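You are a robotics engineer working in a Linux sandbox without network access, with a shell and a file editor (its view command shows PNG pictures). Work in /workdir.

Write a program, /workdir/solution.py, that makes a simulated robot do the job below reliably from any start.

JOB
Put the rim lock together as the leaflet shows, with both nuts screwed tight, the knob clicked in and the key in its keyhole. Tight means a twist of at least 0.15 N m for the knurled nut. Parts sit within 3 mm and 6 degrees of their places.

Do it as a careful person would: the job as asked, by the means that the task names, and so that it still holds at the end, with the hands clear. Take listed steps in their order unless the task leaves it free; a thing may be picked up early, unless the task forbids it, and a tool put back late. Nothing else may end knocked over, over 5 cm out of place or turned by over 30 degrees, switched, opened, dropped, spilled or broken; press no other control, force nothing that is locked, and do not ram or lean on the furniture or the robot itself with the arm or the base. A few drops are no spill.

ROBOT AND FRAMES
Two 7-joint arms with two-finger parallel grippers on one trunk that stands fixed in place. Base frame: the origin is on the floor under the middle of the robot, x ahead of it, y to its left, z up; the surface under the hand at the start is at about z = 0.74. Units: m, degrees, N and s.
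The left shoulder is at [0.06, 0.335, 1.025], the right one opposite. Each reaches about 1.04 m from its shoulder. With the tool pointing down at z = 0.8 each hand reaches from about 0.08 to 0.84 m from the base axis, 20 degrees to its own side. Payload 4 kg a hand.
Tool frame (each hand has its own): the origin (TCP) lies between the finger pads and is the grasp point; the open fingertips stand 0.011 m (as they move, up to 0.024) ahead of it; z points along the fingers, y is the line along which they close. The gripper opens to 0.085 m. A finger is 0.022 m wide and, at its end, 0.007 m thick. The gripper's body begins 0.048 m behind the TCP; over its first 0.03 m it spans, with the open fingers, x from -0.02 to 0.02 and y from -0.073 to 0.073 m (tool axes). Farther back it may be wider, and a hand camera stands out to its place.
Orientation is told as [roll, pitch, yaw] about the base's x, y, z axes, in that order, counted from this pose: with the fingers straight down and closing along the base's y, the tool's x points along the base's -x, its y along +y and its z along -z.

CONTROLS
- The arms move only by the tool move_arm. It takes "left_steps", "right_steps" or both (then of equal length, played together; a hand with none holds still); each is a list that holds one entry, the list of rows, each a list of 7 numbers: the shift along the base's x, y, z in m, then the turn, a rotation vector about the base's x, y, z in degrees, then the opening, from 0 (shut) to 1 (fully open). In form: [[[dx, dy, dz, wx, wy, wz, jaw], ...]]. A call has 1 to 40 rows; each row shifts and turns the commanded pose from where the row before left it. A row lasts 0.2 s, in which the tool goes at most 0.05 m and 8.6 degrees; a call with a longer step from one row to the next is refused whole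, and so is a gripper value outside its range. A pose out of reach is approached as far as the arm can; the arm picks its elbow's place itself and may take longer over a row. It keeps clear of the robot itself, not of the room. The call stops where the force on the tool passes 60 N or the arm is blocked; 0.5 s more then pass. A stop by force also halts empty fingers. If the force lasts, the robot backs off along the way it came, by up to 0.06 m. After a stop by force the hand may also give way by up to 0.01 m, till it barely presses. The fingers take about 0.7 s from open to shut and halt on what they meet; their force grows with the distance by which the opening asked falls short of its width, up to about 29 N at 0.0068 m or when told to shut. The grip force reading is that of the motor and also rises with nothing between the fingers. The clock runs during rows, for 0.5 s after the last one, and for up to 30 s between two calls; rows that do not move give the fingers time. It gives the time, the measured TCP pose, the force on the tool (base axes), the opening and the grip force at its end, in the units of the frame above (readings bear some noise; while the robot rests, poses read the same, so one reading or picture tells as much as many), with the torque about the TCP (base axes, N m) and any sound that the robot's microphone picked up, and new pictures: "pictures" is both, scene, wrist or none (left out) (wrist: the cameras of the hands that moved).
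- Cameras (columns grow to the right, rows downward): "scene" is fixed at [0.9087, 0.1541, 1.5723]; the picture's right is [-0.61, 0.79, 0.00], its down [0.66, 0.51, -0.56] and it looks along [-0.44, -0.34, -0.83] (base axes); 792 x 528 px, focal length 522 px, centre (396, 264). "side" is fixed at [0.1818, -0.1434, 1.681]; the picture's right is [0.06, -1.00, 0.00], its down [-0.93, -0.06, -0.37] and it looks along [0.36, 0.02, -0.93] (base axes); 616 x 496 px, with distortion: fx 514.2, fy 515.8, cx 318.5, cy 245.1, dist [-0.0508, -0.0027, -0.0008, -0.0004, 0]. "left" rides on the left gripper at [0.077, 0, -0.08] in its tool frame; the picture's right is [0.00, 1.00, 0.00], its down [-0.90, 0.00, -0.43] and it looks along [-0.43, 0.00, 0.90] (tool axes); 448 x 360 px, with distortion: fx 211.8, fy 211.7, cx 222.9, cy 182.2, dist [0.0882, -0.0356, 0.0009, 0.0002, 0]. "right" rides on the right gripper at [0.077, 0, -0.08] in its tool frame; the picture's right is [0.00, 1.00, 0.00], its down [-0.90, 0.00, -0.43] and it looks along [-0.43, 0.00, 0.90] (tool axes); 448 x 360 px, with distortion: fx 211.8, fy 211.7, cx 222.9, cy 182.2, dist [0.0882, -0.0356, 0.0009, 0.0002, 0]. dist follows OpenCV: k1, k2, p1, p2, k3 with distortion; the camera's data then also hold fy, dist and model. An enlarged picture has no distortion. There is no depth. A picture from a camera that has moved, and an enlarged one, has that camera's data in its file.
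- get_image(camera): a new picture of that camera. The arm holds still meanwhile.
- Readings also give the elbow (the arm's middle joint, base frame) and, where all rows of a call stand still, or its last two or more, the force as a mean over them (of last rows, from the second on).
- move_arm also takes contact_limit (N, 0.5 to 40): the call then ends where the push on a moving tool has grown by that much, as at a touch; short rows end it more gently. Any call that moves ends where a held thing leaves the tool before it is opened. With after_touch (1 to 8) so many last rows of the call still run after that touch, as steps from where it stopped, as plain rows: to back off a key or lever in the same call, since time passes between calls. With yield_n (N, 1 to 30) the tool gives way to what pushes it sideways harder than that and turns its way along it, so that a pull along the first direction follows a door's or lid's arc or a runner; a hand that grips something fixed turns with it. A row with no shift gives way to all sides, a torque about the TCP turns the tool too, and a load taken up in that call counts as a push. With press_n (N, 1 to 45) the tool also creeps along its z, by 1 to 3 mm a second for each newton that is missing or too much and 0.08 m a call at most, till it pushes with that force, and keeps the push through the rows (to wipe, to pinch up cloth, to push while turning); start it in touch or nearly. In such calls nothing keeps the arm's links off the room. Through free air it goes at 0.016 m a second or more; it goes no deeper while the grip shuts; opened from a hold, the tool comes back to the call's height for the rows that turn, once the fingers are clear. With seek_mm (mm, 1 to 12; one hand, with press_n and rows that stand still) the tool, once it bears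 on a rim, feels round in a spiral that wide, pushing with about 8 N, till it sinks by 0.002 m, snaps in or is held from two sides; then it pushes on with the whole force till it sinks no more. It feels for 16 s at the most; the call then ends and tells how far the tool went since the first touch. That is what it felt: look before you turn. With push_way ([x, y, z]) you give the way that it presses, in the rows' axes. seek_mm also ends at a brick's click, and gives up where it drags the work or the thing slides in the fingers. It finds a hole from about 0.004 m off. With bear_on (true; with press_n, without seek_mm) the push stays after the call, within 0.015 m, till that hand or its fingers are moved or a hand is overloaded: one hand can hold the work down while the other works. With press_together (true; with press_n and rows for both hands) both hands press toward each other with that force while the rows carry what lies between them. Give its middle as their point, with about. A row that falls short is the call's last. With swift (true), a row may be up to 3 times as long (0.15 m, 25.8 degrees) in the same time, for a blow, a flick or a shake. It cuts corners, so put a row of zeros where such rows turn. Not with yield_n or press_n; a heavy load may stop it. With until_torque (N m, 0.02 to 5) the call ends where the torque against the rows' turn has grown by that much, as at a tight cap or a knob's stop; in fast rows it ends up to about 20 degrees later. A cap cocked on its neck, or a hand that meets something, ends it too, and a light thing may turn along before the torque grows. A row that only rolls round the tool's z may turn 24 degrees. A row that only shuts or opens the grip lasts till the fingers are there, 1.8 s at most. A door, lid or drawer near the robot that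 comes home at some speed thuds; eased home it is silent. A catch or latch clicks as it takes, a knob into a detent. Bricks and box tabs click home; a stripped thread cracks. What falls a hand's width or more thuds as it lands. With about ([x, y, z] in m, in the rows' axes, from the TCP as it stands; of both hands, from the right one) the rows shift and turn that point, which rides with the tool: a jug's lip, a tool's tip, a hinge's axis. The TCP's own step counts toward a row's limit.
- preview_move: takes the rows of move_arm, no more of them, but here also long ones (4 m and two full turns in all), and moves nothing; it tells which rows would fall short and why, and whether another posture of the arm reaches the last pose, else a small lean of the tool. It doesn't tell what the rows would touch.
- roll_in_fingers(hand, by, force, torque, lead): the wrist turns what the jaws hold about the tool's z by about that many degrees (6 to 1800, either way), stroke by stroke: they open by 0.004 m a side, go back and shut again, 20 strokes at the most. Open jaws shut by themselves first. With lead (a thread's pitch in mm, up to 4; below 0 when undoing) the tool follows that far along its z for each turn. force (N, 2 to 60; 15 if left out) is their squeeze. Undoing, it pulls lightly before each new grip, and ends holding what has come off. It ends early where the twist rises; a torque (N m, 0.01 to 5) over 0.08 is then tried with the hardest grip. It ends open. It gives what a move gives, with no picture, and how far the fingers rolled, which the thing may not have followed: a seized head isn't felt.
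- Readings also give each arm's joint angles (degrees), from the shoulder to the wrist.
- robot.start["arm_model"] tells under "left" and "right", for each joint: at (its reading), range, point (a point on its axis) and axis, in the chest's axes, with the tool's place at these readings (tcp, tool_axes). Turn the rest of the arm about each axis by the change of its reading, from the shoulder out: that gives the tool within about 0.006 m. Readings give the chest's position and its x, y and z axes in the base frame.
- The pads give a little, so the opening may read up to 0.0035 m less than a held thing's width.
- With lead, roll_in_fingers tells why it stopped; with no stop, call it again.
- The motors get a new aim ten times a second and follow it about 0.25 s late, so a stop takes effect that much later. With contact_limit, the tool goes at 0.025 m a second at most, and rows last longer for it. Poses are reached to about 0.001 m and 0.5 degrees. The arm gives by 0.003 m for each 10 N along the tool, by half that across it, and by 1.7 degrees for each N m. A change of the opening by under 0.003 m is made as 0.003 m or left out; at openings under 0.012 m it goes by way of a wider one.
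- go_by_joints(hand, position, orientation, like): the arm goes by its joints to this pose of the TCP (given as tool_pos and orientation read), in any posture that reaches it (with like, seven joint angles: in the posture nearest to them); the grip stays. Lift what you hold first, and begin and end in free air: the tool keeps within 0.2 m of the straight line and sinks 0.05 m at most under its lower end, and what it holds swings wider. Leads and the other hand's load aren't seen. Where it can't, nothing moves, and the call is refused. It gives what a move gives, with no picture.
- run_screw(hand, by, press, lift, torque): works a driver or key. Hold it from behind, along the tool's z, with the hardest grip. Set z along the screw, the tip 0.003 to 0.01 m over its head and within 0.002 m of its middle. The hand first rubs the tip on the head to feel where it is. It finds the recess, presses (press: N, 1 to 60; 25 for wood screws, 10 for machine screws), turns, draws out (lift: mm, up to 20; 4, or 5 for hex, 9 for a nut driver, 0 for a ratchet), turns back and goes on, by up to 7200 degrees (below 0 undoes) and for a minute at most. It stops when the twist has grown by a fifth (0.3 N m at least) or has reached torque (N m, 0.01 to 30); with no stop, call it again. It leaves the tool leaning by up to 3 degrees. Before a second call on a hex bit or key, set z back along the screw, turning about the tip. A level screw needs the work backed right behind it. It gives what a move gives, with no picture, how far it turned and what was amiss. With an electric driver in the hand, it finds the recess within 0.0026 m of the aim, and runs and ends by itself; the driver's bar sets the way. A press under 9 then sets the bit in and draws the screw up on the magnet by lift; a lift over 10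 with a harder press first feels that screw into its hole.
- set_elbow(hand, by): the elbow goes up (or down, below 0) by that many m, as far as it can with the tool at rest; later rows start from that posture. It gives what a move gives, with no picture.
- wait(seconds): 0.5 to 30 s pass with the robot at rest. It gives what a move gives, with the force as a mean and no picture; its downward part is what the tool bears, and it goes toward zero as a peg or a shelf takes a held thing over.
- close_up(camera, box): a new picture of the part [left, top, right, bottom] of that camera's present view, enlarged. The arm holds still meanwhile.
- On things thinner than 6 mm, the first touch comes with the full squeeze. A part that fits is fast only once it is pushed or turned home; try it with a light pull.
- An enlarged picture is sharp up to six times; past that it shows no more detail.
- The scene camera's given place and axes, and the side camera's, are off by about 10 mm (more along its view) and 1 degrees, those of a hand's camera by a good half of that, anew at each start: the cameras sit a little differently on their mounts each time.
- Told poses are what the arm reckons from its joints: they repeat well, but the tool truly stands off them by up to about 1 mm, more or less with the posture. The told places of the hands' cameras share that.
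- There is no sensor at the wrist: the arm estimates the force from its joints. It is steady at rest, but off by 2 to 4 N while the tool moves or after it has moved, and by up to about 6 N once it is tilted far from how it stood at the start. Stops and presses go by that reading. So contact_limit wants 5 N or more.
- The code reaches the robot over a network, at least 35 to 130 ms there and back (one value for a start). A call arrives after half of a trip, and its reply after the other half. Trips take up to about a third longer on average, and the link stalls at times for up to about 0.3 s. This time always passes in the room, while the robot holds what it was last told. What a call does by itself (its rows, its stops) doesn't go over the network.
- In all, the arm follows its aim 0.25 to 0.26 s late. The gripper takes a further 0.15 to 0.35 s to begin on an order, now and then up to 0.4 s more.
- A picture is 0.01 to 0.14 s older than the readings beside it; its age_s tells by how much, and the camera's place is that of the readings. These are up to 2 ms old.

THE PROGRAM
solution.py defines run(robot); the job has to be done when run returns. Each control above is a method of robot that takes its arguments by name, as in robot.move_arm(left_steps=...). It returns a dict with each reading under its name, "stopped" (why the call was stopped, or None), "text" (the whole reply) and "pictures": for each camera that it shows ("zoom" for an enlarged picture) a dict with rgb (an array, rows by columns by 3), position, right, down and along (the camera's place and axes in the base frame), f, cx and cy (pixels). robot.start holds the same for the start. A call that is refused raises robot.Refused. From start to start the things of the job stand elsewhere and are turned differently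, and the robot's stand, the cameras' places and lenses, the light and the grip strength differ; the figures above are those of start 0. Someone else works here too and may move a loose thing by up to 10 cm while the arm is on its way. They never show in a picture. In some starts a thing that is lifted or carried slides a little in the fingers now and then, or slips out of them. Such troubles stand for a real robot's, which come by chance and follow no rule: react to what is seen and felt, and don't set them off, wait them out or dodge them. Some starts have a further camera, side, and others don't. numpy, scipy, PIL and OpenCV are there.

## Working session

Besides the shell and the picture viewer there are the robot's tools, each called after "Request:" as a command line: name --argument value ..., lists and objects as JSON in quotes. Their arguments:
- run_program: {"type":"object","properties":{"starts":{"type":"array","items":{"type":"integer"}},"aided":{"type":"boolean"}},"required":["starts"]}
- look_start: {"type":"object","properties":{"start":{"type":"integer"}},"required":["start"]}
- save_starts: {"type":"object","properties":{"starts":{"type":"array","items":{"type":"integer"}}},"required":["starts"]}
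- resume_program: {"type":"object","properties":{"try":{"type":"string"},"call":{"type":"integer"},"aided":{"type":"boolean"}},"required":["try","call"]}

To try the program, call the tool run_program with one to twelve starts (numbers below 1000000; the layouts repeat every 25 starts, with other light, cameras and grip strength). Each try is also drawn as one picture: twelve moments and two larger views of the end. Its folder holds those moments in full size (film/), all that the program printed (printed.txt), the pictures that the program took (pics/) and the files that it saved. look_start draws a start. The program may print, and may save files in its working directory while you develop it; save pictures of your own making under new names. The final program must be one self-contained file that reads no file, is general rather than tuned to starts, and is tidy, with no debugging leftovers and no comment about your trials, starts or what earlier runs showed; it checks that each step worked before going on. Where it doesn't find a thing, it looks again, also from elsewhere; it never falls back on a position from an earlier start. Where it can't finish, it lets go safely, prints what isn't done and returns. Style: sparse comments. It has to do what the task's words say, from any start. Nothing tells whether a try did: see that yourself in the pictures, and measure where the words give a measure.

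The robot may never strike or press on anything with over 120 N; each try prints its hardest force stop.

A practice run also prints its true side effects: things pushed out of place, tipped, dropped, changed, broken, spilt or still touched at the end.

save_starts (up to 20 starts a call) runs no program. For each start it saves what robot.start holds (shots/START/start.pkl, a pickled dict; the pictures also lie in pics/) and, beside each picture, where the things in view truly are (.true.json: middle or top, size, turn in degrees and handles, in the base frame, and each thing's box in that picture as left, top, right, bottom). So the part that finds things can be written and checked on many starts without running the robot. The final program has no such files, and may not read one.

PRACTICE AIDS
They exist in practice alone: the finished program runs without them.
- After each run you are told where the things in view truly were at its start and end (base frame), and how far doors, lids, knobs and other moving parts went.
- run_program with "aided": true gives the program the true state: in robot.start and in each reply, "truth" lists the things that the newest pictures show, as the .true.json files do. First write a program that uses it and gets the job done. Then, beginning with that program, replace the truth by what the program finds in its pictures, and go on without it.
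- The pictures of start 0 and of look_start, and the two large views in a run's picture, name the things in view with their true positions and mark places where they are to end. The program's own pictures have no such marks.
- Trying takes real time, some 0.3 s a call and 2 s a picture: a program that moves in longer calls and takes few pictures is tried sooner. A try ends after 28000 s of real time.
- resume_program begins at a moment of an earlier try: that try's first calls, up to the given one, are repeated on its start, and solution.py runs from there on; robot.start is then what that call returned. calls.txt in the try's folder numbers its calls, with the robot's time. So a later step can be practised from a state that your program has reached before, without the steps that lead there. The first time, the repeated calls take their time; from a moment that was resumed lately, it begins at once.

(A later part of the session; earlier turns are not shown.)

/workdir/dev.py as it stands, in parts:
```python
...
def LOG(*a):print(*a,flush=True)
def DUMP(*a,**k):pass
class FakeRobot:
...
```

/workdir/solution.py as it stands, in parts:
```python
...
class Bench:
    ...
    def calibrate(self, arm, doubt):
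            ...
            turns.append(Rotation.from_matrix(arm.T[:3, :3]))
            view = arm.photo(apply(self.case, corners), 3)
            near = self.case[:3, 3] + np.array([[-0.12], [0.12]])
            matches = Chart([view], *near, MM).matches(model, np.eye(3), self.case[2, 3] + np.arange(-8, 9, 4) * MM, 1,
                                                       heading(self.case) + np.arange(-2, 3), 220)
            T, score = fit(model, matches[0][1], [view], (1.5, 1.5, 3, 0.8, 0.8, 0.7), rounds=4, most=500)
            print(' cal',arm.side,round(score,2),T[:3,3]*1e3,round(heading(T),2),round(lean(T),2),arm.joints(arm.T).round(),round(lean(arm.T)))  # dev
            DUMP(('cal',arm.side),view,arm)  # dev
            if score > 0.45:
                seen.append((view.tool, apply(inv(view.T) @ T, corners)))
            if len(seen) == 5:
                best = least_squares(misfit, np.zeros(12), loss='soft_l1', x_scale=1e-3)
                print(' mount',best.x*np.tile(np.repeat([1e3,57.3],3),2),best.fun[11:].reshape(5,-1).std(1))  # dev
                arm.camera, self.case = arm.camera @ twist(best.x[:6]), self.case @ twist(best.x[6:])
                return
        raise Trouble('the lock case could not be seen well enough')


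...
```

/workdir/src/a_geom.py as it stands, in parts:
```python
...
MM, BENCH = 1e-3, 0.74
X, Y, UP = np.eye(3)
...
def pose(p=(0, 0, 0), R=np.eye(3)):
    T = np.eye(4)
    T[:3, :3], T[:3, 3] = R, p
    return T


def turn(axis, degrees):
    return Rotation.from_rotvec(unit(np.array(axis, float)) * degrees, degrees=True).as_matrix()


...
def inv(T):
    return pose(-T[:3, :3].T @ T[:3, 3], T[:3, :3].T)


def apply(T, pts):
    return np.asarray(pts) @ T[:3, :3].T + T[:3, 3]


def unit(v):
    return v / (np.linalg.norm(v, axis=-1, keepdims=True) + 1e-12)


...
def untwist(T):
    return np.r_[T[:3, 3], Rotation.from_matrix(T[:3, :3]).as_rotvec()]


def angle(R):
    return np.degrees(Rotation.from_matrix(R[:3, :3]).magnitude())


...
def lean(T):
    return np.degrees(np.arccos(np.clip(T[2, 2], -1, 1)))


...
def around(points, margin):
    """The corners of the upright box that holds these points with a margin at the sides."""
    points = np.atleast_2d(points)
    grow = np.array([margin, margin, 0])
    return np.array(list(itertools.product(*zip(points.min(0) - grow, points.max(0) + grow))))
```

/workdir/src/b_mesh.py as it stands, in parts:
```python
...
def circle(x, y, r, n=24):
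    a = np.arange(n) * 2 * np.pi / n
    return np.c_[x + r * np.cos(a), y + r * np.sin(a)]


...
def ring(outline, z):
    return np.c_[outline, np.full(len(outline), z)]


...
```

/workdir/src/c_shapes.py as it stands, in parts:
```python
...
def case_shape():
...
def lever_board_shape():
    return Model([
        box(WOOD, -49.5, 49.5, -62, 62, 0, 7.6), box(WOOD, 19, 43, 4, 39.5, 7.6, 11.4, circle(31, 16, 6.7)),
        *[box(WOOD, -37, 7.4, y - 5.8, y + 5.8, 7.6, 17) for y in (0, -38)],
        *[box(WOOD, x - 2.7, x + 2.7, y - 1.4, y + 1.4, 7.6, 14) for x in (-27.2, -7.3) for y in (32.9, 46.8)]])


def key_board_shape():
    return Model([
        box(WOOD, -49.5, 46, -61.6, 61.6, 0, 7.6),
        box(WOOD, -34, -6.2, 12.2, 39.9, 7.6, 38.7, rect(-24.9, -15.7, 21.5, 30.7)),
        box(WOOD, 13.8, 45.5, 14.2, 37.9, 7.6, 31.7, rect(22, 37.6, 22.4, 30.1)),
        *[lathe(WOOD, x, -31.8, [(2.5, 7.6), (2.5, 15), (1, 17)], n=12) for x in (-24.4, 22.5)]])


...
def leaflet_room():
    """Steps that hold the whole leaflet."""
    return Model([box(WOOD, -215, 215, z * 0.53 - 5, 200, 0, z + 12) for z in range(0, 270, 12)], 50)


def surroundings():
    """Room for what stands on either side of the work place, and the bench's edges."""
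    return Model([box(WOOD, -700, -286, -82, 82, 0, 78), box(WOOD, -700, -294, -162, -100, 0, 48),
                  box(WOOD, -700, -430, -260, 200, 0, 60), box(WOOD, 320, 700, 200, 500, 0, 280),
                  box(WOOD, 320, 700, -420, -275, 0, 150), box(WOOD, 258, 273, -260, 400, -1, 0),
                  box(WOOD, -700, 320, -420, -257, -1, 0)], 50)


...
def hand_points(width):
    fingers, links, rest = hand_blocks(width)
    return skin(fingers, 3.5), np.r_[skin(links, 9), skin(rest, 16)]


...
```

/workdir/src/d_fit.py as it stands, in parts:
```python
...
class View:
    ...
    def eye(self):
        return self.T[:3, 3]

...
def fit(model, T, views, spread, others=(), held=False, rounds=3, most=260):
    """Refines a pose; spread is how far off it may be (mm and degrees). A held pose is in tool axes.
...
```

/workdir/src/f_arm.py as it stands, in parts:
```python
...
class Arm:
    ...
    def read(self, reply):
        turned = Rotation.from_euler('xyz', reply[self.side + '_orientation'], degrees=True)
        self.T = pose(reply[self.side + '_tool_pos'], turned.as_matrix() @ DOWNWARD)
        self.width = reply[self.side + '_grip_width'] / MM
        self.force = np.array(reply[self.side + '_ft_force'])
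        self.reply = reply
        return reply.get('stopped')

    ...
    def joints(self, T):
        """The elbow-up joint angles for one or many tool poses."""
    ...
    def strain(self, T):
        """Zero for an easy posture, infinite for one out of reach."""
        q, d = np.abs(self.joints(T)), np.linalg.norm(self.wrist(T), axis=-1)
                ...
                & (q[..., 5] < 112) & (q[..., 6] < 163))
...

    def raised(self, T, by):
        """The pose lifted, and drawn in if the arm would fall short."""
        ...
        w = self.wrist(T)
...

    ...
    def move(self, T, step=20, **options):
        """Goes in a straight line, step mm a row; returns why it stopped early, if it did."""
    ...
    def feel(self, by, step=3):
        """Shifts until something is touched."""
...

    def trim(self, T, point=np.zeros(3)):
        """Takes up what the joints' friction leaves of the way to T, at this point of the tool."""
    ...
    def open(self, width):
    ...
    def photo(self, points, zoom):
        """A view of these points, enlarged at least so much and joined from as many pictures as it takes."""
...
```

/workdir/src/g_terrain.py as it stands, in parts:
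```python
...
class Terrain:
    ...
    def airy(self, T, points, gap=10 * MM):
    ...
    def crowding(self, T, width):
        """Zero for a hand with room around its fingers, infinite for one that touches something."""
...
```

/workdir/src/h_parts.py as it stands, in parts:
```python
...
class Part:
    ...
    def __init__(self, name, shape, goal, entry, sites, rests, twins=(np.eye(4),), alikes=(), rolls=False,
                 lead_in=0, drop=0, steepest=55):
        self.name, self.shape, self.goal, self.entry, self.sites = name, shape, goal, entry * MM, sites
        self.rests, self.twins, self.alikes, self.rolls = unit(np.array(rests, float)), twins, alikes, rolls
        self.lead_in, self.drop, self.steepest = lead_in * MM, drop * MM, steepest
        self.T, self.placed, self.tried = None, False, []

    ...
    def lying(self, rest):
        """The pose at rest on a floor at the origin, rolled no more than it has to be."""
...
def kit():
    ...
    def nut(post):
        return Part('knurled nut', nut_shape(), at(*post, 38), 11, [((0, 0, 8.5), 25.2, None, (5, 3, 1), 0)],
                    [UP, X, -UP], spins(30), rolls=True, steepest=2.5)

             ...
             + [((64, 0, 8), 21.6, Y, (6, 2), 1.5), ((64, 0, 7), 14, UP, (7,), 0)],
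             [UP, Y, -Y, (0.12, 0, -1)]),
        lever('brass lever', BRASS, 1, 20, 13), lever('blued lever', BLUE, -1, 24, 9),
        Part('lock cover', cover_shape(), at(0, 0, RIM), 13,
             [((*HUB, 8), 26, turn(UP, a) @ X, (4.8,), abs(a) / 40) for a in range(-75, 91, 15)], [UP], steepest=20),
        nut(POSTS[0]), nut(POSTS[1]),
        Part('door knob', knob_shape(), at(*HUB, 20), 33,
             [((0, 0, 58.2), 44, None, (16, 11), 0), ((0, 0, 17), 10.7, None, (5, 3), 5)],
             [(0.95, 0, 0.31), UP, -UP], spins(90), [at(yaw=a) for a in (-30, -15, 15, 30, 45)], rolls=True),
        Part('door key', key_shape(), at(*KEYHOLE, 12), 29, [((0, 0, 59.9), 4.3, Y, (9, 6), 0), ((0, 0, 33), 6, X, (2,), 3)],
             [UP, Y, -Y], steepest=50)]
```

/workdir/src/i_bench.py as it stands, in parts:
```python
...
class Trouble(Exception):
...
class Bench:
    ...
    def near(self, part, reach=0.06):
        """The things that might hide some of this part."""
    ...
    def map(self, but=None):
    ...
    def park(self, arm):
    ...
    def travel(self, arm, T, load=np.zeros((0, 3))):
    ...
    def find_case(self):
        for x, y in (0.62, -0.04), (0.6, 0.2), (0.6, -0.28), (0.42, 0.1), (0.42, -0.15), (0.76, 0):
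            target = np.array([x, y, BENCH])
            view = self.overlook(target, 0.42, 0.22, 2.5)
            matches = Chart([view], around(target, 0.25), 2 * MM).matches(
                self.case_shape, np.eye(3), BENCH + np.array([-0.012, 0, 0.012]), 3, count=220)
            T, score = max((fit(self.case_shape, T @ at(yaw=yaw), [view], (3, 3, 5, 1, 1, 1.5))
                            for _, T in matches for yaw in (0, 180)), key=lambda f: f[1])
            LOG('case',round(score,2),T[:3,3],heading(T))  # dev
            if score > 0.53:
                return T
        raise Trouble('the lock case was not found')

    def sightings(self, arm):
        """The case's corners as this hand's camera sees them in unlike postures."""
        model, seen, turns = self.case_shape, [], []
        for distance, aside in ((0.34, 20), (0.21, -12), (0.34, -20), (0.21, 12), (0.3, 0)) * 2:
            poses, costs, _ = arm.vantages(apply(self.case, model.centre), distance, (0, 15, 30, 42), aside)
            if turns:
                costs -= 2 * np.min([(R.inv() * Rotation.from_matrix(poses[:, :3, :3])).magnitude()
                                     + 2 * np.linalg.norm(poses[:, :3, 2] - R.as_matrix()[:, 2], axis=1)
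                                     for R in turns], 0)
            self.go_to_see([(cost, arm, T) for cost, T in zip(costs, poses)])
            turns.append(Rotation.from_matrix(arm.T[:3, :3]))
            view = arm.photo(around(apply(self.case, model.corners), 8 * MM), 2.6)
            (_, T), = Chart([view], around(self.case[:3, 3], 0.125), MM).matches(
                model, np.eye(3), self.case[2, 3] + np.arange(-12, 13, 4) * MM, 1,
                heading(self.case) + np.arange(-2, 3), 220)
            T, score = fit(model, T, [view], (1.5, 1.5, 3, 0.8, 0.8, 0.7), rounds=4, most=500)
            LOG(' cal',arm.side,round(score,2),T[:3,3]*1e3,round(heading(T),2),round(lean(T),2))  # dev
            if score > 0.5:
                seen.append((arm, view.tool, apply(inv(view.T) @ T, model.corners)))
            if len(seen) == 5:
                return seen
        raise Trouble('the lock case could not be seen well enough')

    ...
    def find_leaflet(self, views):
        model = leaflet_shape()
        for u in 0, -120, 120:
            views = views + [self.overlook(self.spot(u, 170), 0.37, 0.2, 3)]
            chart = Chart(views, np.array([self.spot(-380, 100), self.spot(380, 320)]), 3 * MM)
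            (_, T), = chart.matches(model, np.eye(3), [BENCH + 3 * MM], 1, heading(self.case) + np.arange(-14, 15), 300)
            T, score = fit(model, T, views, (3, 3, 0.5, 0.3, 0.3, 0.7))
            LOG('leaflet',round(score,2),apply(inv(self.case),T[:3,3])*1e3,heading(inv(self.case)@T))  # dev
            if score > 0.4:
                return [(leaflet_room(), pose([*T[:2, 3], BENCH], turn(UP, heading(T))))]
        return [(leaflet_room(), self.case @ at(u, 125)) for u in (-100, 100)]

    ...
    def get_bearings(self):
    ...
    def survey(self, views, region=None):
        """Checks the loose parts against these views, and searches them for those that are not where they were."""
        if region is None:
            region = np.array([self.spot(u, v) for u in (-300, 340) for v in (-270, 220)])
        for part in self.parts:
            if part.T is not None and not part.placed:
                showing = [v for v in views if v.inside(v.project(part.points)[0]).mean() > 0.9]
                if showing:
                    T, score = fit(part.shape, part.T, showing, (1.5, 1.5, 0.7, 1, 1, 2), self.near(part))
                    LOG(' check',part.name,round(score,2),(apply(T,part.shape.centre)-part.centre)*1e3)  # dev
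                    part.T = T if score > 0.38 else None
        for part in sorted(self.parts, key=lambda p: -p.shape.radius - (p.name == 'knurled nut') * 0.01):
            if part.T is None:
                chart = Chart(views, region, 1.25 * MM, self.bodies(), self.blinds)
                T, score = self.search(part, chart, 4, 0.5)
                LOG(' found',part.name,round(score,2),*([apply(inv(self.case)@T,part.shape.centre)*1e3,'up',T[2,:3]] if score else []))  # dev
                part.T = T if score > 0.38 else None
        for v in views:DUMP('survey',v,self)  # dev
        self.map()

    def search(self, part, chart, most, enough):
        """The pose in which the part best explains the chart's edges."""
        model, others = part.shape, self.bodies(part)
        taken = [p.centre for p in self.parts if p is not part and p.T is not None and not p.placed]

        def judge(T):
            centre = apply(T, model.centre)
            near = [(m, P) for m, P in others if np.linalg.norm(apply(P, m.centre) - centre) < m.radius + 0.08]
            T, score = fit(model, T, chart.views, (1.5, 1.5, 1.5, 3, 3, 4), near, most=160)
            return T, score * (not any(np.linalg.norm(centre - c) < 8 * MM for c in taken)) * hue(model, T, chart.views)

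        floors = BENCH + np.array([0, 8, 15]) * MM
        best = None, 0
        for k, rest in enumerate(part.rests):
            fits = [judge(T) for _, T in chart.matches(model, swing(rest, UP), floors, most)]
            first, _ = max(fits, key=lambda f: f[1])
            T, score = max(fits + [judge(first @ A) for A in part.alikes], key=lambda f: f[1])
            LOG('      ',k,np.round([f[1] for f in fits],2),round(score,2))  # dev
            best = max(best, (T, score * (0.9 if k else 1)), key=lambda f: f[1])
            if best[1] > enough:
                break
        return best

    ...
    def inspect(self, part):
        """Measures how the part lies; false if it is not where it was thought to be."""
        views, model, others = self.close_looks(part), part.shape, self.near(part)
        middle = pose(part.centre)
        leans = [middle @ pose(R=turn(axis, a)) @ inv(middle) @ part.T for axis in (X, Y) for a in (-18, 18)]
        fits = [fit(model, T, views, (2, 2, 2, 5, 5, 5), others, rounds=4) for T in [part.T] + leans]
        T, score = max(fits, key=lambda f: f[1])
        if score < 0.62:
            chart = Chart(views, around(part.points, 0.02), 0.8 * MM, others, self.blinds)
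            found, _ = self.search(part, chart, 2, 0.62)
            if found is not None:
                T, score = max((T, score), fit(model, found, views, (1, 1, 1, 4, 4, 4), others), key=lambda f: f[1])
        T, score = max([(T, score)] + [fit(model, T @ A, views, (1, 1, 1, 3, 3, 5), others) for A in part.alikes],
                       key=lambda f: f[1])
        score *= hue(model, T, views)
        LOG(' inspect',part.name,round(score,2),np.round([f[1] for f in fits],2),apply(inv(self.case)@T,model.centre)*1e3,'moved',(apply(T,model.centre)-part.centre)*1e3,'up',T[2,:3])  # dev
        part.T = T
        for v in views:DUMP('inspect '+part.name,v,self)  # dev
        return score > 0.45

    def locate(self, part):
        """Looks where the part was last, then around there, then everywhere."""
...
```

```bash
cd /workdir; python3 - <<'E'
p='src/i_bench.py';s=open(p).read()
s=s.replace("(0.9 if k else 1)","(0.87 if k else 1)").replace("part.T = T if score > 0.38 else None","part.T = T if score > 0.33 else None").replace("self.search(part, chart, 4, 0.5)","self.search(part, chart, 4, 0.44)")
s=s.replace("            if score > 0.4:\n                return [(leaflet_room()","            if score > 0.33:\n                return [(leaflet_room()")
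s=s.replace("if score > 0.53:","if score > 0.48:").replace("            if score > 0.5:\n                seen","            if score > 0.45:\n                seen")
s=s.replace("        if score < 0.62:\n","        if score < 0.55 or T[2, :3] @ part.rests[0] < 0.9 and not part.rolls:\n").replace("self.search(part, chart, 2, 0.62)","self.search(part, chart, 2, 0.7)").replace("return score > 0.45","return score > 0.4")
s=s.replace('''            if found is not None:
                T, score = max(''','''            T, score = max(''').replace("best = None, 0\n","best = np.eye(4), -1\n")
open(p,'w').write(s)
E
cat > src/j_plan.py <<'E'
# Choosing an arm and a grip.

HOVER = 45 * MM


class Plan:
    def __init__(self, arm, grip, width, opening, target, cost):
        self.arm, self.grip, self.width, self.opening, self.target, self.cost = arm, grip, width, opening, target, cost


def awkwardness(T):
    """The cost of a leaning tool."""
    return (np.degrees(np.arccos(np.minimum(-T[..., 2, 2], 1))) / 28) ** 2 + (T[..., 2, 1] / 0.17) ** 2


def plan_move(arms, terrain, part, T, targets, final):
    """The easiest way to take the part from T to one of the targets, or None. The terrain is without the part."""
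    grips, widths, costs = part.grips(T[2, :3])
    for tried in part.tried:
        costs = costs + 1.2 * np.exp(-np.linalg.norm(grips[:, :3, :3] - tried[:3, :3], axis=(1, 2)) ** 2 / 0.5)
    picks, places = T @ grips, targets[None] @ grips[:, None]
    steepest = np.cos(np.radians(part.steepest if final else 55))
    g, t = np.nonzero((-places[..., 2, 2] > steepest) & (np.abs(places[..., 2, 1]) < 0.35))
    if not len(g):
        return None
    places = places[g, t]
    # The camera has to see past the part to its underside.
    sight = unit(places[:, :3, :3] @ arms[0].camera[:3, 3])[:, 2]
    base = (costs + awkwardness(picks))[g] + awkwardness(places) + final * 40 * np.maximum(sight - 0.9, 0)
    total = np.array([base + np.maximum(arm.strain(picks), arm.strain(picks @ pose(-UP * HOVER)))[g]
                      + np.maximum(arm.strain(places), arm.strain(pose(UP * HOVER) @ places))
                      + np.abs(arm.joints(picks)[g, 6] - arm.joints(places)[:, 6]) / 600 + 0.3 * arm.parked
                      for arm in arms])

    @functools.cache
    def room_to_pick(k):
        if not part.fits(grips[k], widths[k]):
            return np.inf, 0
        return min((max(terrain.crowding(picks[k] @ pose(-UP * back), widths[k] + gap) for back in (0, 0.02)) + cost,
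                    widths[k] + gap) for gap, cost in ((9, 0), (6, 0.3), (3.5, 1)))

    best = None
    for a, k in zip(*np.unravel_index(np.argsort(total, axis=None), total.shape)):
        if total[a, k] >= (best.cost if best else np.inf):
            break
        cost, opening = room_to_pick(g[k])
        if np.isfinite(cost):
            cost += total[a, k] + terrain.crowding(places[k], widths[g[k]] + 0.5)
            if cost < (best.cost if best else np.inf):
                best = Plan(arms[a], grips[g[k]], widths[g[k]], opening, targets[t[k]], cost)
    return best


E
cat > src/k_job.py <<'E'
# The job.

class Job(Bench):
    def goals(self, part):
        return np.array([self.case @ pose(UP * part.drop) @ part.goal @ twin for twin in part.twins])

    def free_spots(self, part):
        """Places on the bare bench with room all round, the handiest first."""
        grid = np.array([self.spot(u, v) for u in range(-220, 221, 20) for v in range(-210, 121, 20)])
        radii = np.arange(0.01, part.shape.radius + 0.045, 0.01)
        rings = np.array([ring(circle(0, 0, r, 32), 0) for r in radii])
        clear = (self.terrain.height(grid[:, None, None] + rings) < BENCH + MM).all(2).cumprod(1).sum(1)
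        cost = len(radii) - clear + 12 * np.abs(grid[:, 0] - 0.48) + 3 * np.linalg.norm(grid - part.centre, axis=1)
        order = [k for k in np.argsort(cost) if 0.01 * clear[k] >= part.shape.radius - 0.005]
        spots = []
        for k in order:
            if all(np.linalg.norm(grid[k] - s) > 0.09 for s in spots):
                spots.append(grid[k] * [1, 1, 0] + UP * BENCH)
        return spots[:3]

    def plan_aside(self, part):
        """A move to a free spot, from which the part can go to its goal or at least lies nearer the right way up."""
        fallback = None
        for rest in part.rests:
            for spot in self.free_spots(part):
                targets = np.array([pose(spot, turn(UP, a)) @ part.lying(rest) for a in range(0, 360, 30)])
                while len(targets):
                    plan = plan_move(self.arms, self.terrain, part, part.T, targets, False)
                    if plan is None:
                        break
                    fallback = fallback or plan
                    onward = plan_move(self.arms, self.terrain, part, plan.target, self.goals(part), True)
                    if onward and onward.cost < 6:
                        return plan
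                    targets = targets[np.abs(targets - plan.target).max((1, 2)) > 0.6]
            if fallback:
                return fallback
        return None

    def pick(self, part, plan):
        """Takes hold of the part and lifts it; returns its pose in the hand."""
        arm, others = plan.arm, self.near(part)
        self.map()
        self.travel(arm, part.T @ plan.grip @ pose(-UP * HOVER))
        arm.open(plan.opening)
        view = arm.photo(around(part.points, 6 * MM), 3)
        T, score = fit(part.shape, part.T, [view], (1.3, 1.3, 0.3, 0.5, 0.5, 1.5), others)
        off = np.linalg.norm(apply(T, part.shape.centre) - part.centre)
        LOG(' hover',round(score,2),(apply(T,part.shape.centre)-part.centre)*1e3,round(angle(inv(part.T)@T),1))  # dev
        part.T = T
        DUMP('hover '+part.name,view,self)  # dev
        if score < 0.36 or off > 3.5 * MM:
            raise Trouble(f'the {part.name} has moved')
        part.tried.append(plan.grip)
        grasp = T @ plan.grip
        along = grasp[:3, 2]
        arm.move(pose(-along * 0.022) @ grasp)
        arm.trim(pose(-along * 0.022) @ grasp)
        if arm.feel(along * (along @ (grasp - arm.T)[:3, 3])):
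            short = along @ (grasp - arm.T)[:3, 3]
            LOG('   short',short*1e3)  # dev
            if short > 2 * MM:
                arm.shift(-along * HOVER)
                raise Trouble(f'the fingers met something above the {part.name}')
            arm.shift(-along * 1.2 * MM)
        arm.open(0)
        held = inv(arm.T) @ T
        held[1, 3] = inv(plan.grip)[1, 3]
        LOG(' closed',round(arm.width,1),plan.width,untwist(inv(grasp)@arm.T)*np.repeat([1e3,57.3],3))  # dev
        self.map(but=part)
        if not 0.5 * plan.width - 1.8 < arm.width < plan.width + 2.5:
            self.let_go(arm, plan.opening)
            raise Trouble(f'the {part.name} was not gripped')
        if arm.shift(UP * 0.012, 4) or arm.shift(UP * 0.02, 10):
            self.check_hold(part, plan, held)
        return held

    def let_go(self, arm, opening):
        arm.open(opening)
        arm.shift(-arm.aim[:3, 2] * 0.015, 5)
        arm.move(arm.raised(arm.aim, HOVER - 0.015))

    def check_hold(self, part, plan, held):
        if plan.arm.width < 0.5 * plan.width - 1.8:
            part.T = plan.arm.T @ held
            raise Trouble(f'the {part.name} slipped out of the fingers')

    def measure(self, part, plan, held, case, slide):
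        """The part's pose in the hand and, if given, the case's, from one picture; slide is what the first may be off."""
        arm = plan.arm
        points = apply(arm.T @ held, part.shape.points[:800])
        wanted = around(points, 6 * MM)
        if case is not None:
            wanted = np.r_[wanted, np.clip(around(apply(plan.target, part.shape.centre), 0.045),
                                           *around(apply(case, self.case_shape.corners), 0)[[0, -1]])]
        view = arm.photo(wanted, 2.6)
        spread = np.array([1, 0.4, 0.6, 0.7, 2, 1])
        fits = [fit(part.shape, held, [view], spread * k, held=True, rounds=4, most=400) for k in (0.6, slide)]
        found, score = max(fits[0], (fits[1][0], fits[1][1] - 0.02), key=lambda f: f[1])
        LOG(' held',np.round([f[1] for f in fits],2),(apply(found,part.shape.centre)-apply(held,part.shape.centre))*1e3,untwist(found@inv(held))[3:]*57.3)  # dev
        if case is not None:
            others = [(part.shape, arm.T @ found)] + [(p.shape, p.T) for p in self.parts if p.placed]
            seen, support = fit(self.case_shape, case, [view], (1, 1, 0.6, 0.15, 0.15, 0.4), others, most=500)
            LOG(' case',round(support,2),untwist(inv(case)@seen)*np.repeat([1e3,57.3],3))  # dev
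            case = seen if support > 0.35 else case
        DUMP('held '+part.name,view,local=case,held=(self.parts.index(part),found))  # dev
        if score < 0.33:
            raise Trouble(f'the {part.name} is not seen in the hand')
        return found, case

    def carry(self, part, plan, held, target):
        """Brings the part to just above target, clear of everything; returns that height."""
        load = apply(held, part.shape.points[:600])
        points = np.concatenate([*hand_points(round(plan.width)), load])
        tool = target @ inv(held)
        height = next(h for h in np.arange(0.015, 0.2, 0.002) if self.terrain.airy(pose(UP * h) @ tool, points, 7 * MM))
        for _ in range(3):
            stopped = self.travel(plan.arm, pose(UP * height) @ tool, load)
            self.check_hold(part, plan, held)
            if not stopped:
                return height
        raise Trouble(f'the {part.name} could not be carried')

    def set_aside(self, part, plan, held):
        arm = plan.arm
        self.carry(part, plan, held, plan.target)
        held, _ = self.measure(part, plan, held, None, 3)
        tool = plan.target @ inv(held)
        arm.move(pose(UP * 0.012) @ tool)
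        arm.feel(-UP * 0.014, 2)
        part.T = arm.T @ held
        self.let_go(arm, plan.width + 10)

    def insert(self, part, plan, held):
        """Lowers the part into its place and keeps hold of it."""
        arm, case = plan.arm, self.case
        seat = inv(self.case) @ plan.target
        lead_in = pose(X * part.lead_in)
        height = self.carry(part, plan, held, case @ lead_in @ seat)
        held, case = self.measure(part, plan, held, case, 3)
        for attempt in range(4):
            tool = case @ lead_in @ seat @ inv(held)
            if attempt == 0 and height > part.entry + 4 * MM:
                arm.move(pose(UP * height) @ tool, 5)
                if arm.feel(UP * (part.entry - height)):
                    arm.shift(UP * 4 * MM)
            arm.move(pose(UP * part.entry) @ tool, 3)
            held, case = self.measure(part, plan, held, case, 2)
            tool = case @ lead_in @ seat @ inv(held)
            arm.trim(pose(UP * part.entry) @ tool, held[:3, 3])
            touched = arm.feel(UP * (tool[2, 3] - arm.T[2, 3] - (not part.drop) * 1.5 * MM), 2)
            self.check_hold(part, plan, held)
            short = arm.T[2, 3] - tool[2, 3]
            LOG(' down',bool(touched),'short %.2f'%(short*1e3),'miss',(apply(arm.T,held[:3,3])-apply(tool,held[:3,3]))[:2]*1e3,'F',arm.force)  # dev
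            if short < part.proud + 1.2 * MM:
                if part.lead_in:
                    arm.shift(UP * 1.2 * MM - case[:3, 0] * part.lead_in, 1)
                part.T = arm.T @ held
                return
            arm.shift(UP * (part.entry - short), 3)
        part.T = arm.T @ held
        raise Trouble(f'the {part.name} does not go in')

    def misfit(self, part, case):
        """How far the part is from its goal: across and in height (mm), and in turn (degrees)."""
        T = inv(case) @ part.T
        shift = (apply(T, part.shape.centre) - apply(part.goal, part.shape.centre)) / MM
        if part.rolls:
            skew = np.degrees(np.arcsin(min(1, np.linalg.norm(np.cross(T[:3, 2], part.goal[:3, 2])))))
        else:
            skew = angle(inv(part.goal) @ T)
        LOG(' misfit',part.name,shift,round(skew,1))  # dev
        return np.hypot(*shift[:2]), abs(shift[2]), skew

    def seated(self, part, views):
        """Whether these views show the part in its place."""
        others = self.near(part)
        guess = min((self.case @ part.goal @ twin for twin in part.twins), key=lambda T: angle(inv(T) @ part.T))
        case, _ = fit(self.case_shape, self.case, views, (1, 1, 0.6, 0.15, 0.15, 0.4),
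                      [(p.shape, guess if p is part else p.T) for p in self.parts if p.placed or p is part], most=400)
        guess = case @ inv(self.case) @ guess
        others = [(model, case @ inv(self.case) @ T) for model, T in others]
        part.T, score = max((fit(part.shape, T, views, (1.2, 1.2, 0.6, 1.5, 1.5, 2), others)
                             for T in [guess, part.T] + [guess @ A for A in part.alikes]), key=lambda f: f[1])
        for v in views:DUMP('seated '+part.name,v,self,local=case)  # dev
        across, height, skew = self.misfit(part, case)
        LOG(' seated',round(score,2))  # dev
        part.T = self.case @ inv(case) @ part.T
        return score > 0.36 and across < 2.5 and height < 1.5 and skew < 5

    def tighten(self, part, arm):
        for _ in range(4):
            arm.read(arm.robot.roll_in_fingers(hand=arm.side, by=1800, force=20, torque=0.25, lead=1))
            LOG(arm.reply['text'])  # dev
            arm.aim = arm.T
            if 'twist' in arm.reply['text']:
                break

    def install(self, part):
        self.locate(part)
        self.map(but=part)
        plan = plan_move(self.arms, self.terrain, part, part.T, self.goals(part), True)
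        if plan is None or plan.cost > 7:
            aside = self.plan_aside(part)
            if aside and (plan is None or aside.cost < plan.cost - 2):
                LOG('ASIDE',part.name,aside.arm.side,round(aside.cost,1))  # dev
                return self.set_aside(part, aside, self.pick(part, aside))
        if plan is None:
            raise Trouble(f'there is no way to grip the {part.name}')
        LOG('PLAN',part.name,plan.arm.side,round(plan.cost,1),'open',plan.opening,'tilts',round(180-lean(part.T@plan.grip)),round(180-lean(plan.target@plan.grip)))  # dev
        arm = plan.arm
        self.insert(part, plan, self.pick(part, plan))
        if part.name == 'knurled nut':
            self.tighten(part, arm)
        self.let_go(arm, next((w for w in plan.width + np.array([9, 5]) if self.terrain.crowding(arm.T, w) < 2),
                              plan.width + 2))
        LOG(arm.reply['text'][-300:])  # dev
        part.placed = self.seated(part, [arm.photo(around(part.points, 0.025), 2.6)])
        self.map()


def run(robot):
    job = Job(robot)
    job.get_bearings()
    for part in job.parts:
        for _ in range(3):
            try:
                job.install(part)
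            except Trouble as trouble:
                LOG('TROUBLE',trouble)  # dev
            if part.placed:
                break
        else:
            return
    for arm in job.arms:
        job.park(arm)
E
python3 - <<'E'
p='/workdir/src/h_parts.py';s=open(p).read()
s=s.replace("lead_in=0, drop=0, steepest=55):","lead_in=0, drop=0, proud=0, steepest=55):").replace("self.lead_in, self.drop, self.steepest = lead_in * MM, drop * MM, steepest","self.lead_in, self.drop, self.proud, self.steepest = lead_in * MM, drop * MM, proud * MM, steepest")
s=s.replace("rolls=True, steepest=2.5)","rolls=True, proud=7, steepest=2.5)").replace("(-30, -15, 15, 30, 45)], rolls=True)","(-30, -15, 15, 30, 45)], rolls=True, proud=6)")
open(p,'w').write(s)
E
cat >> dev.py <<'E'
def layout(s):
    C,F,L,P=pickle.load(open(f'/workdir/data/lay{s}.pkl','rb'))
    b=Job(FakeRobot(s));b.case=C;b.fixtures=list(zip([b.case_shape,lever_board_shape(),key_board_shape()],F));b.blinds=[(leaflet_room(),L),(surroundings(),C)]
    for p,T in zip(b.parts,P):p.T=T
    for a in b.arms:a.T=a.aim=a.home
    return b
E
cat > tmp/t2.py <<'E'
from dev import *
import time
def d(p,T,pl):return '%s %.1f w%.0f+%.1f tilt %d/%d'%(pl.arm.side[0],pl.cost,pl.width,pl.opening-pl.width,180-lean(T@pl.grip),180-lean(pl.target@pl.grip)) if pl else '-'
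for s in map(int,sys.argv[1:]):
    b=layout(s);print('start',s)
    for p in b.parts:
        t0=time.time();b.map(p);pl=plan_move(b.arms,b.terrain,p,p.T,b.goals(p),True);txt=d(p,p.T,pl)
        if not pl or pl.cost>7:
            a=b.plan_aside(p);txt+='  ASIDE '+d(p,p.T,a)
            if a:txt+=' then '+d(p,a.target,plan_move(b.arms,b.terrain,p,a.target,b.goals(p),True))
        print('  %-13s'%p.name,txt,'%.1fs'%(time.time()-t0))
        p.T=b.case@p.goal;p.placed=True
E
export OMP_NUM_THREADS=1 OPENBLAS_NUM_THREADS=1; ./py tmp/t2.py 0 1 2 3 4 5 > tmp/o1 2>&1 & ./py tmp/t2.py 6 7 8 9 10 11 > tmp/o2 2>&1; wait; paste tmp/o1 tmp/o2 | column -t -s$'\t'
```

```text
bash: column: command not found
```

```bash
cd /workdir; cat tmp/o1 tmp/o2; ls src tmp; wc -l src/*
```

```text
start 0
  latch spring  r 1.5 w10+9.0 tilt 1/3 0.1s
  latch bolt    r 1.8 w8+9.0 tilt 8/9 0.1s
  follower      r 0.4 w18+9.0 tilt 0/0 0.1s
  dead bolt     r 3.2 w20+9.0 tilt 1/0 0.1s
  brass lever   r 2.5 w20+9.0 tilt 0/0 0.1s
  blued lever   r 2.3 w20+9.0 tilt 0/0 0.1s
  lock cover    r 0.3 w26+9.0 tilt 0/0 0.0s
  knurled nut   r 0.6 w25+9.0 tilt 9/0 0.1s
  knurled nut   r 0.5 w25+9.0 tilt 1/0 0.1s
  door knob     l 4.3 w44+9.0 tilt 36/35 0.0s
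  door key      r 0.9 w4+9.0 tilt 13/8 0.0s
start 1
  latch spring  -  ASIDE - 0.7s
  latch bolt    l 2.0 w8+9.0 tilt 8/9 0.1s
  follower      l 0.5 w18+9.0 tilt 0/0 0.1s
  dead bolt     -  ASIDE l 7.0 w22+6.0 tilt 26/27 then l 3.2 w20+9.0 tilt 0/0 0.3s
  brass lever   l 2.5 w20+9.0 tilt 0/0 0.1s
  blued lever   l 2.4 w20+9.0 tilt 0/0 0.1s
  lock cover    l 0.4 w26+9.0 tilt 1/0 0.0s
  knurled nut   -  ASIDE r 2.2 w25+9.0 tilt 16/17 then l 0.3 w25+9.0 tilt 0/0 0.2s
  knurled nut   -  ASIDE l 1.3 w25+9.0 tilt 9/8 then r 0.3 w25+9.0 tilt 0/0 0.2s
  door knob     -  ASIDE - 0.5s
  door key      r 0.9 w4+9.0 tilt 13/8 0.0s
start 2
  latch spring  r 4.9 w10+3.5 tilt 16/18 0.2s
  latch bolt    l 1.9 w8+9.0 tilt 9/9 0.1s
  follower      r 0.4 w18+9.0 tilt 1/0 0.1s
  dead bolt     -  ASIDE r 2.6 w22+9.0 tilt 9/9 then r 3.3 w20+9.0 tilt 9/8 0.3s
  brass lever   r 2.5 w20+9.0 tilt 0/0 0.1s
  blued lever   r 2.4 w20+9.0 tilt 1/0 0.1s
  lock cover    l 0.7 w26+9.0 tilt 2/0 0.0s
  knurled nut   r 0.3 w25+9.0 tilt 0/0 0.1s
  knurled nut   r 1.4 w25+9.0 tilt 0/0 0.1s
  door knob     l 8.4 w44+9.0 tilt 30/45  ASIDE r 0.4 w44+9.0 tilt 0/0 then l 4.4 w44+9.0 tilt 35/35 0.1s
  door key      r 0.9 w4+9.0 tilt 13/8 0.0s
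start 3
  latch spring  l 1.8 w10+9.0 tilt 9/9 0.1s
  latch bolt    r 4.5 w8+3.5 tilt 0/0 0.2s
  follower      l 1.2 w18+9.0 tilt 8/8 0.1s
  dead bolt     l 3.4 w20+9.0 tilt 8/8 0.1s
  brass lever   l 2.5 w20+9.0 tilt 0/0 0.1s
  blued lever   l 2.3 w20+9.0 tilt 0/0 0.1s
  lock cover    r 0.5 w26+9.0 tilt 0/0 0.0s
  knurled nut   r 0.5 w25+9.0 tilt 1/0 0.1s
  knurled nut   r 0.6 w25+9.0 tilt 2/0 0.1s
  door knob     r 7.8 w44+9.0 tilt 38/35  ASIDE l 0.8 w44+9.0 tilt 8/9 then l 4.6 w44+9.0 tilt 35/36 0.1s
  door key      r 0.9 w4+9.0 tilt 13/8 0.0s
start 4
  latch spring  -  ASIDE - 1.0s
  latch bolt    r 1.4 w8+9.0 tilt 9/9 0.0s
  follower      l 0.6 w18+9.0 tilt 3/0 0.1s
  dead bolt     r 3.3 w20+9.0 tilt 1/0 0.1s
  brass lever   l 2.5 w20+9.0 tilt 0/0 0.1s
  blued lever   r 2.3 w20+9.0 tilt 0/0 0.1s
  lock cover    l 0.5 w26+9.0 tilt 0/0 0.0s
  knurled nut   r 0.4 w25+9.0 tilt 1/0 0.1s
  knurled nut   r 0.5 w25+9.0 tilt 3/0 0.1s
  door knob     r 5.3 w44+6.0 tilt 27/45 0.0s
  door key      r 0.9 w4+9.0 tilt 13/8 0.0s
start 5
  latch spring  l 3.7 w10+9.0 tilt 19/18 0.2s
  latch bolt    l 1.9 w8+9.0 tilt 1/0 0.1s
  follower      -  ASIDE - 0.3s
  dead bolt     -  ASIDE l 1.8 w22+9.0 tilt 1/0 then l 3.0 w20+9.0 tilt 0/0 0.3s
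  brass lever   l 4.1 w20+9.0 tilt 17/17 0.1s
  blued lever   l 4.0 w20+9.0 tilt 17/17 0.1s
  lock cover    l 0.7 w26+9.0 tilt 11/9 0.0s
  knurled nut   l 2.4 w25+9.0 tilt 0/0 0.2s
  knurled nut   l 0.3 w25+9.0 tilt 1/0 0.1s
  door knob     r 0.3 w44+9.0 tilt 0/0 0.1s
  door key      r 1.0 w4+9.0 tilt 13/8 0.0s
start 6
  latch spring  l 1.0 w10+9.0 tilt 0/0 0.1s
  latch bolt    r 2.8 w8+9.0 tilt 11/9 0.1s
  follower      l 0.6 w18+9.0 tilt 2/0 0.1s
  dead bolt     l 3.2 w20+9.0 tilt 1/0 0.1s
  brass lever   l 2.6 w20+9.0 tilt 1/0 0.1s
  blued lever   l 2.4 w20+9.0 tilt 1/0 0.1s
  lock cover    l 0.8 w26+9.0 tilt 0/0 0.0s
  knurled nut   l 0.3 w25+9.0 tilt 2/0 0.1s
  knurled nut   l 0.5 w25+9.0 tilt 1/0 0.1s
  door knob     -  ASIDE r 1.5 w44+9.0 tilt 18/18 then r 4.8 w44+9.0 tilt 35/36 0.1s
  door key      r 0.9 w4+9.0 tilt 13/8 0.0s
start 7
  latch spring  l 1.7 w10+6.0 tilt 1/0 0.1s
  latch bolt    l 1.9 w8+9.0 tilt 8/8 0.1s
  follower      l 4.7 w18+9.0 tilt 27/26 0.1s
  dead bolt     r 3.2 w20+9.0 tilt 0/0 0.1s
  brass lever   l 2.6 w20+9.0 tilt 0/0 0.1s
  blued lever   l 2.4 w20+9.0 tilt 0/0 0.1s
  lock cover    l 0.5 w26+9.0 tilt 0/0 0.0s
  knurled nut   l 0.6 w25+9.0 tilt 8/0 0.1s
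  knurled nut   r 1.7 w25+9.0 tilt 1/0 0.2s
  door knob     r 6.8 w44+3.5 tilt 26/45 0.1s
  door key      r 1.0 w4+9.0 tilt 14/9 0.0s
start 8
  latch spring  r 2.3 w10+9.0 tilt 0/4 0.1s
  latch bolt    r 2.1 w8+9.0 tilt 8/9 0.1s
  follower      r 0.6 w18+9.0 tilt 0/0 0.1s
  dead bolt     r 3.1 w20+9.0 tilt 1/0 0.1s
  brass lever   r 3.1 w20+9.0 tilt 8/8 0.1s
  blued lever   r 3.8 w20+9.0 tilt 17/17 0.0s
  lock cover    r 0.5 w26+9.0 tilt 8/9 0.0s
  knurled nut   r 0.6 w25+9.0 tilt 6/0 0.1s
  knurled nut   -  ASIDE r 1.1 w25+9.0 tilt 9/8 then r 0.3 w25+9.0 tilt 0/0 0.2s
  door knob     l 4.3 w44+9.0 tilt 37/36 0.0s
  door key      r 1.1 w4+9.0 tilt 13/8 0.0s
start 9
  latch spring  l 10.1 w10+3.5 tilt 30/27  ASIDE r 13.5 w10+3.5 tilt 47/45 then - 6.7s
  latch bolt    r 1.8 w8+9.0 tilt 9/8 0.1s
  follower      r 1.3 w18+9.0 tilt 18/17 0.1s
  dead bolt     r 3.1 w20+9.0 tilt 1/0 0.1s
  brass lever   r 2.8 w20+9.0 tilt 8/9 0.1s
  blued lever   l 3.1 w20+9.0 tilt 9/8 0.1s
  lock cover    r 0.5 w26+9.0 tilt 0/0 0.0s
  knurled nut   -  ASIDE r 0.8 w25+9.0 tilt 6/8 then r 0.3 w25+9.0 tilt 0/0 0.2s
  knurled nut   r 2.2 w25+9.0 tilt 2/0 0.1s
  door knob     -  ASIDE - 0.9s
  door key      r 0.9 w4+9.0 tilt 13/9 0.0s
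start 10
  latch spring  -  ASIDE - 0.9s
  latch bolt    r 4.0 w8+9.0 tilt 7/8 0.0s
  follower      l 1.7 w18+9.0 tilt 18/17 0.1s
  dead bolt     r 3.2 w20+9.0 tilt 0/0 0.1s
  brass lever   l 2.6 w20+9.0 tilt 0/0 0.1s
  blued lever   l 2.4 w20+9.0 tilt 0/0 0.1s
  lock cover    l 0.4 w26+9.0 tilt 0/0 0.1s
  knurled nut   l 0.6 w25+9.0 tilt 0/0 0.1s
  knurled nut   r 0.6 w25+9.0 tilt 4/0 0.1s
  door knob     -  ASIDE l 6.6 w44+9.0 tilt 16/17 then r 4.8 w44+9.0 tilt 35/36 0.1s
  door key      r 1.0 w4+9.0 tilt 14/9 0.0s
start 11
  latch spring  r 7.5 w10+3.5 tilt 3/4  ASIDE r 7.3 w10+3.5 tilt 3/0 then r 1.7 w10+9.0 tilt 9/10 0.4s
  latch bolt    l 1.8 w8+9.0 tilt 10/9 0.1s
  follower      l 0.5 w18+9.0 tilt 0/0 0.1s
  dead bolt     -  ASIDE l 1.9 w22+9.0 tilt 2/0 then r 3.4 w20+9.0 tilt 9/9 0.3s
  brass lever   r 2.5 w20+9.0 tilt 0/0 0.1s
  blued lever   r 2.3 w20+9.0 tilt 0/0 0.1s
  lock cover    r 0.3 w26+9.0 tilt 0/0 0.0s
  knurled nut   l 0.5 w25+9.0 tilt 2/0 0.1s
  knurled nut   r 0.5 w25+9.0 tilt 2/0 0.1s
  door knob     l 11.0 w44+3.5 tilt 36/36  ASIDE r 11.1 w44+3.5 tilt 28/29 then l 4.4 w44+9.0 tilt 44/26 0.2s
  door key      r 0.9 w4+9.0 tilt 13/8 0.0s
src:
a_geom.py
b_mesh.py
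c_shapes.py
d_fit.py
e_find.py
f_arm.py
g_terrain.py
h_parts.py
i_bench.py
j_plan.py
k_job.py

tmp:
a.png
b.png
m.png
m0.png
m1.png
m2.png
m3.png
main.py
o1
o2
t.py
t2.py
   79 src/a_geom.py
  141 src/b_mesh.py
  153 src/c_shapes.py
  189 src/d_fit.py
  105 src/e_find.py
  155 src/f_arm.py
   38 src/g_terrain.py
  101 src/h_parts.py
  255 src/i_bench.py
   53 src/j_plan.py
  236 src/k_job.py
 1505 total
```

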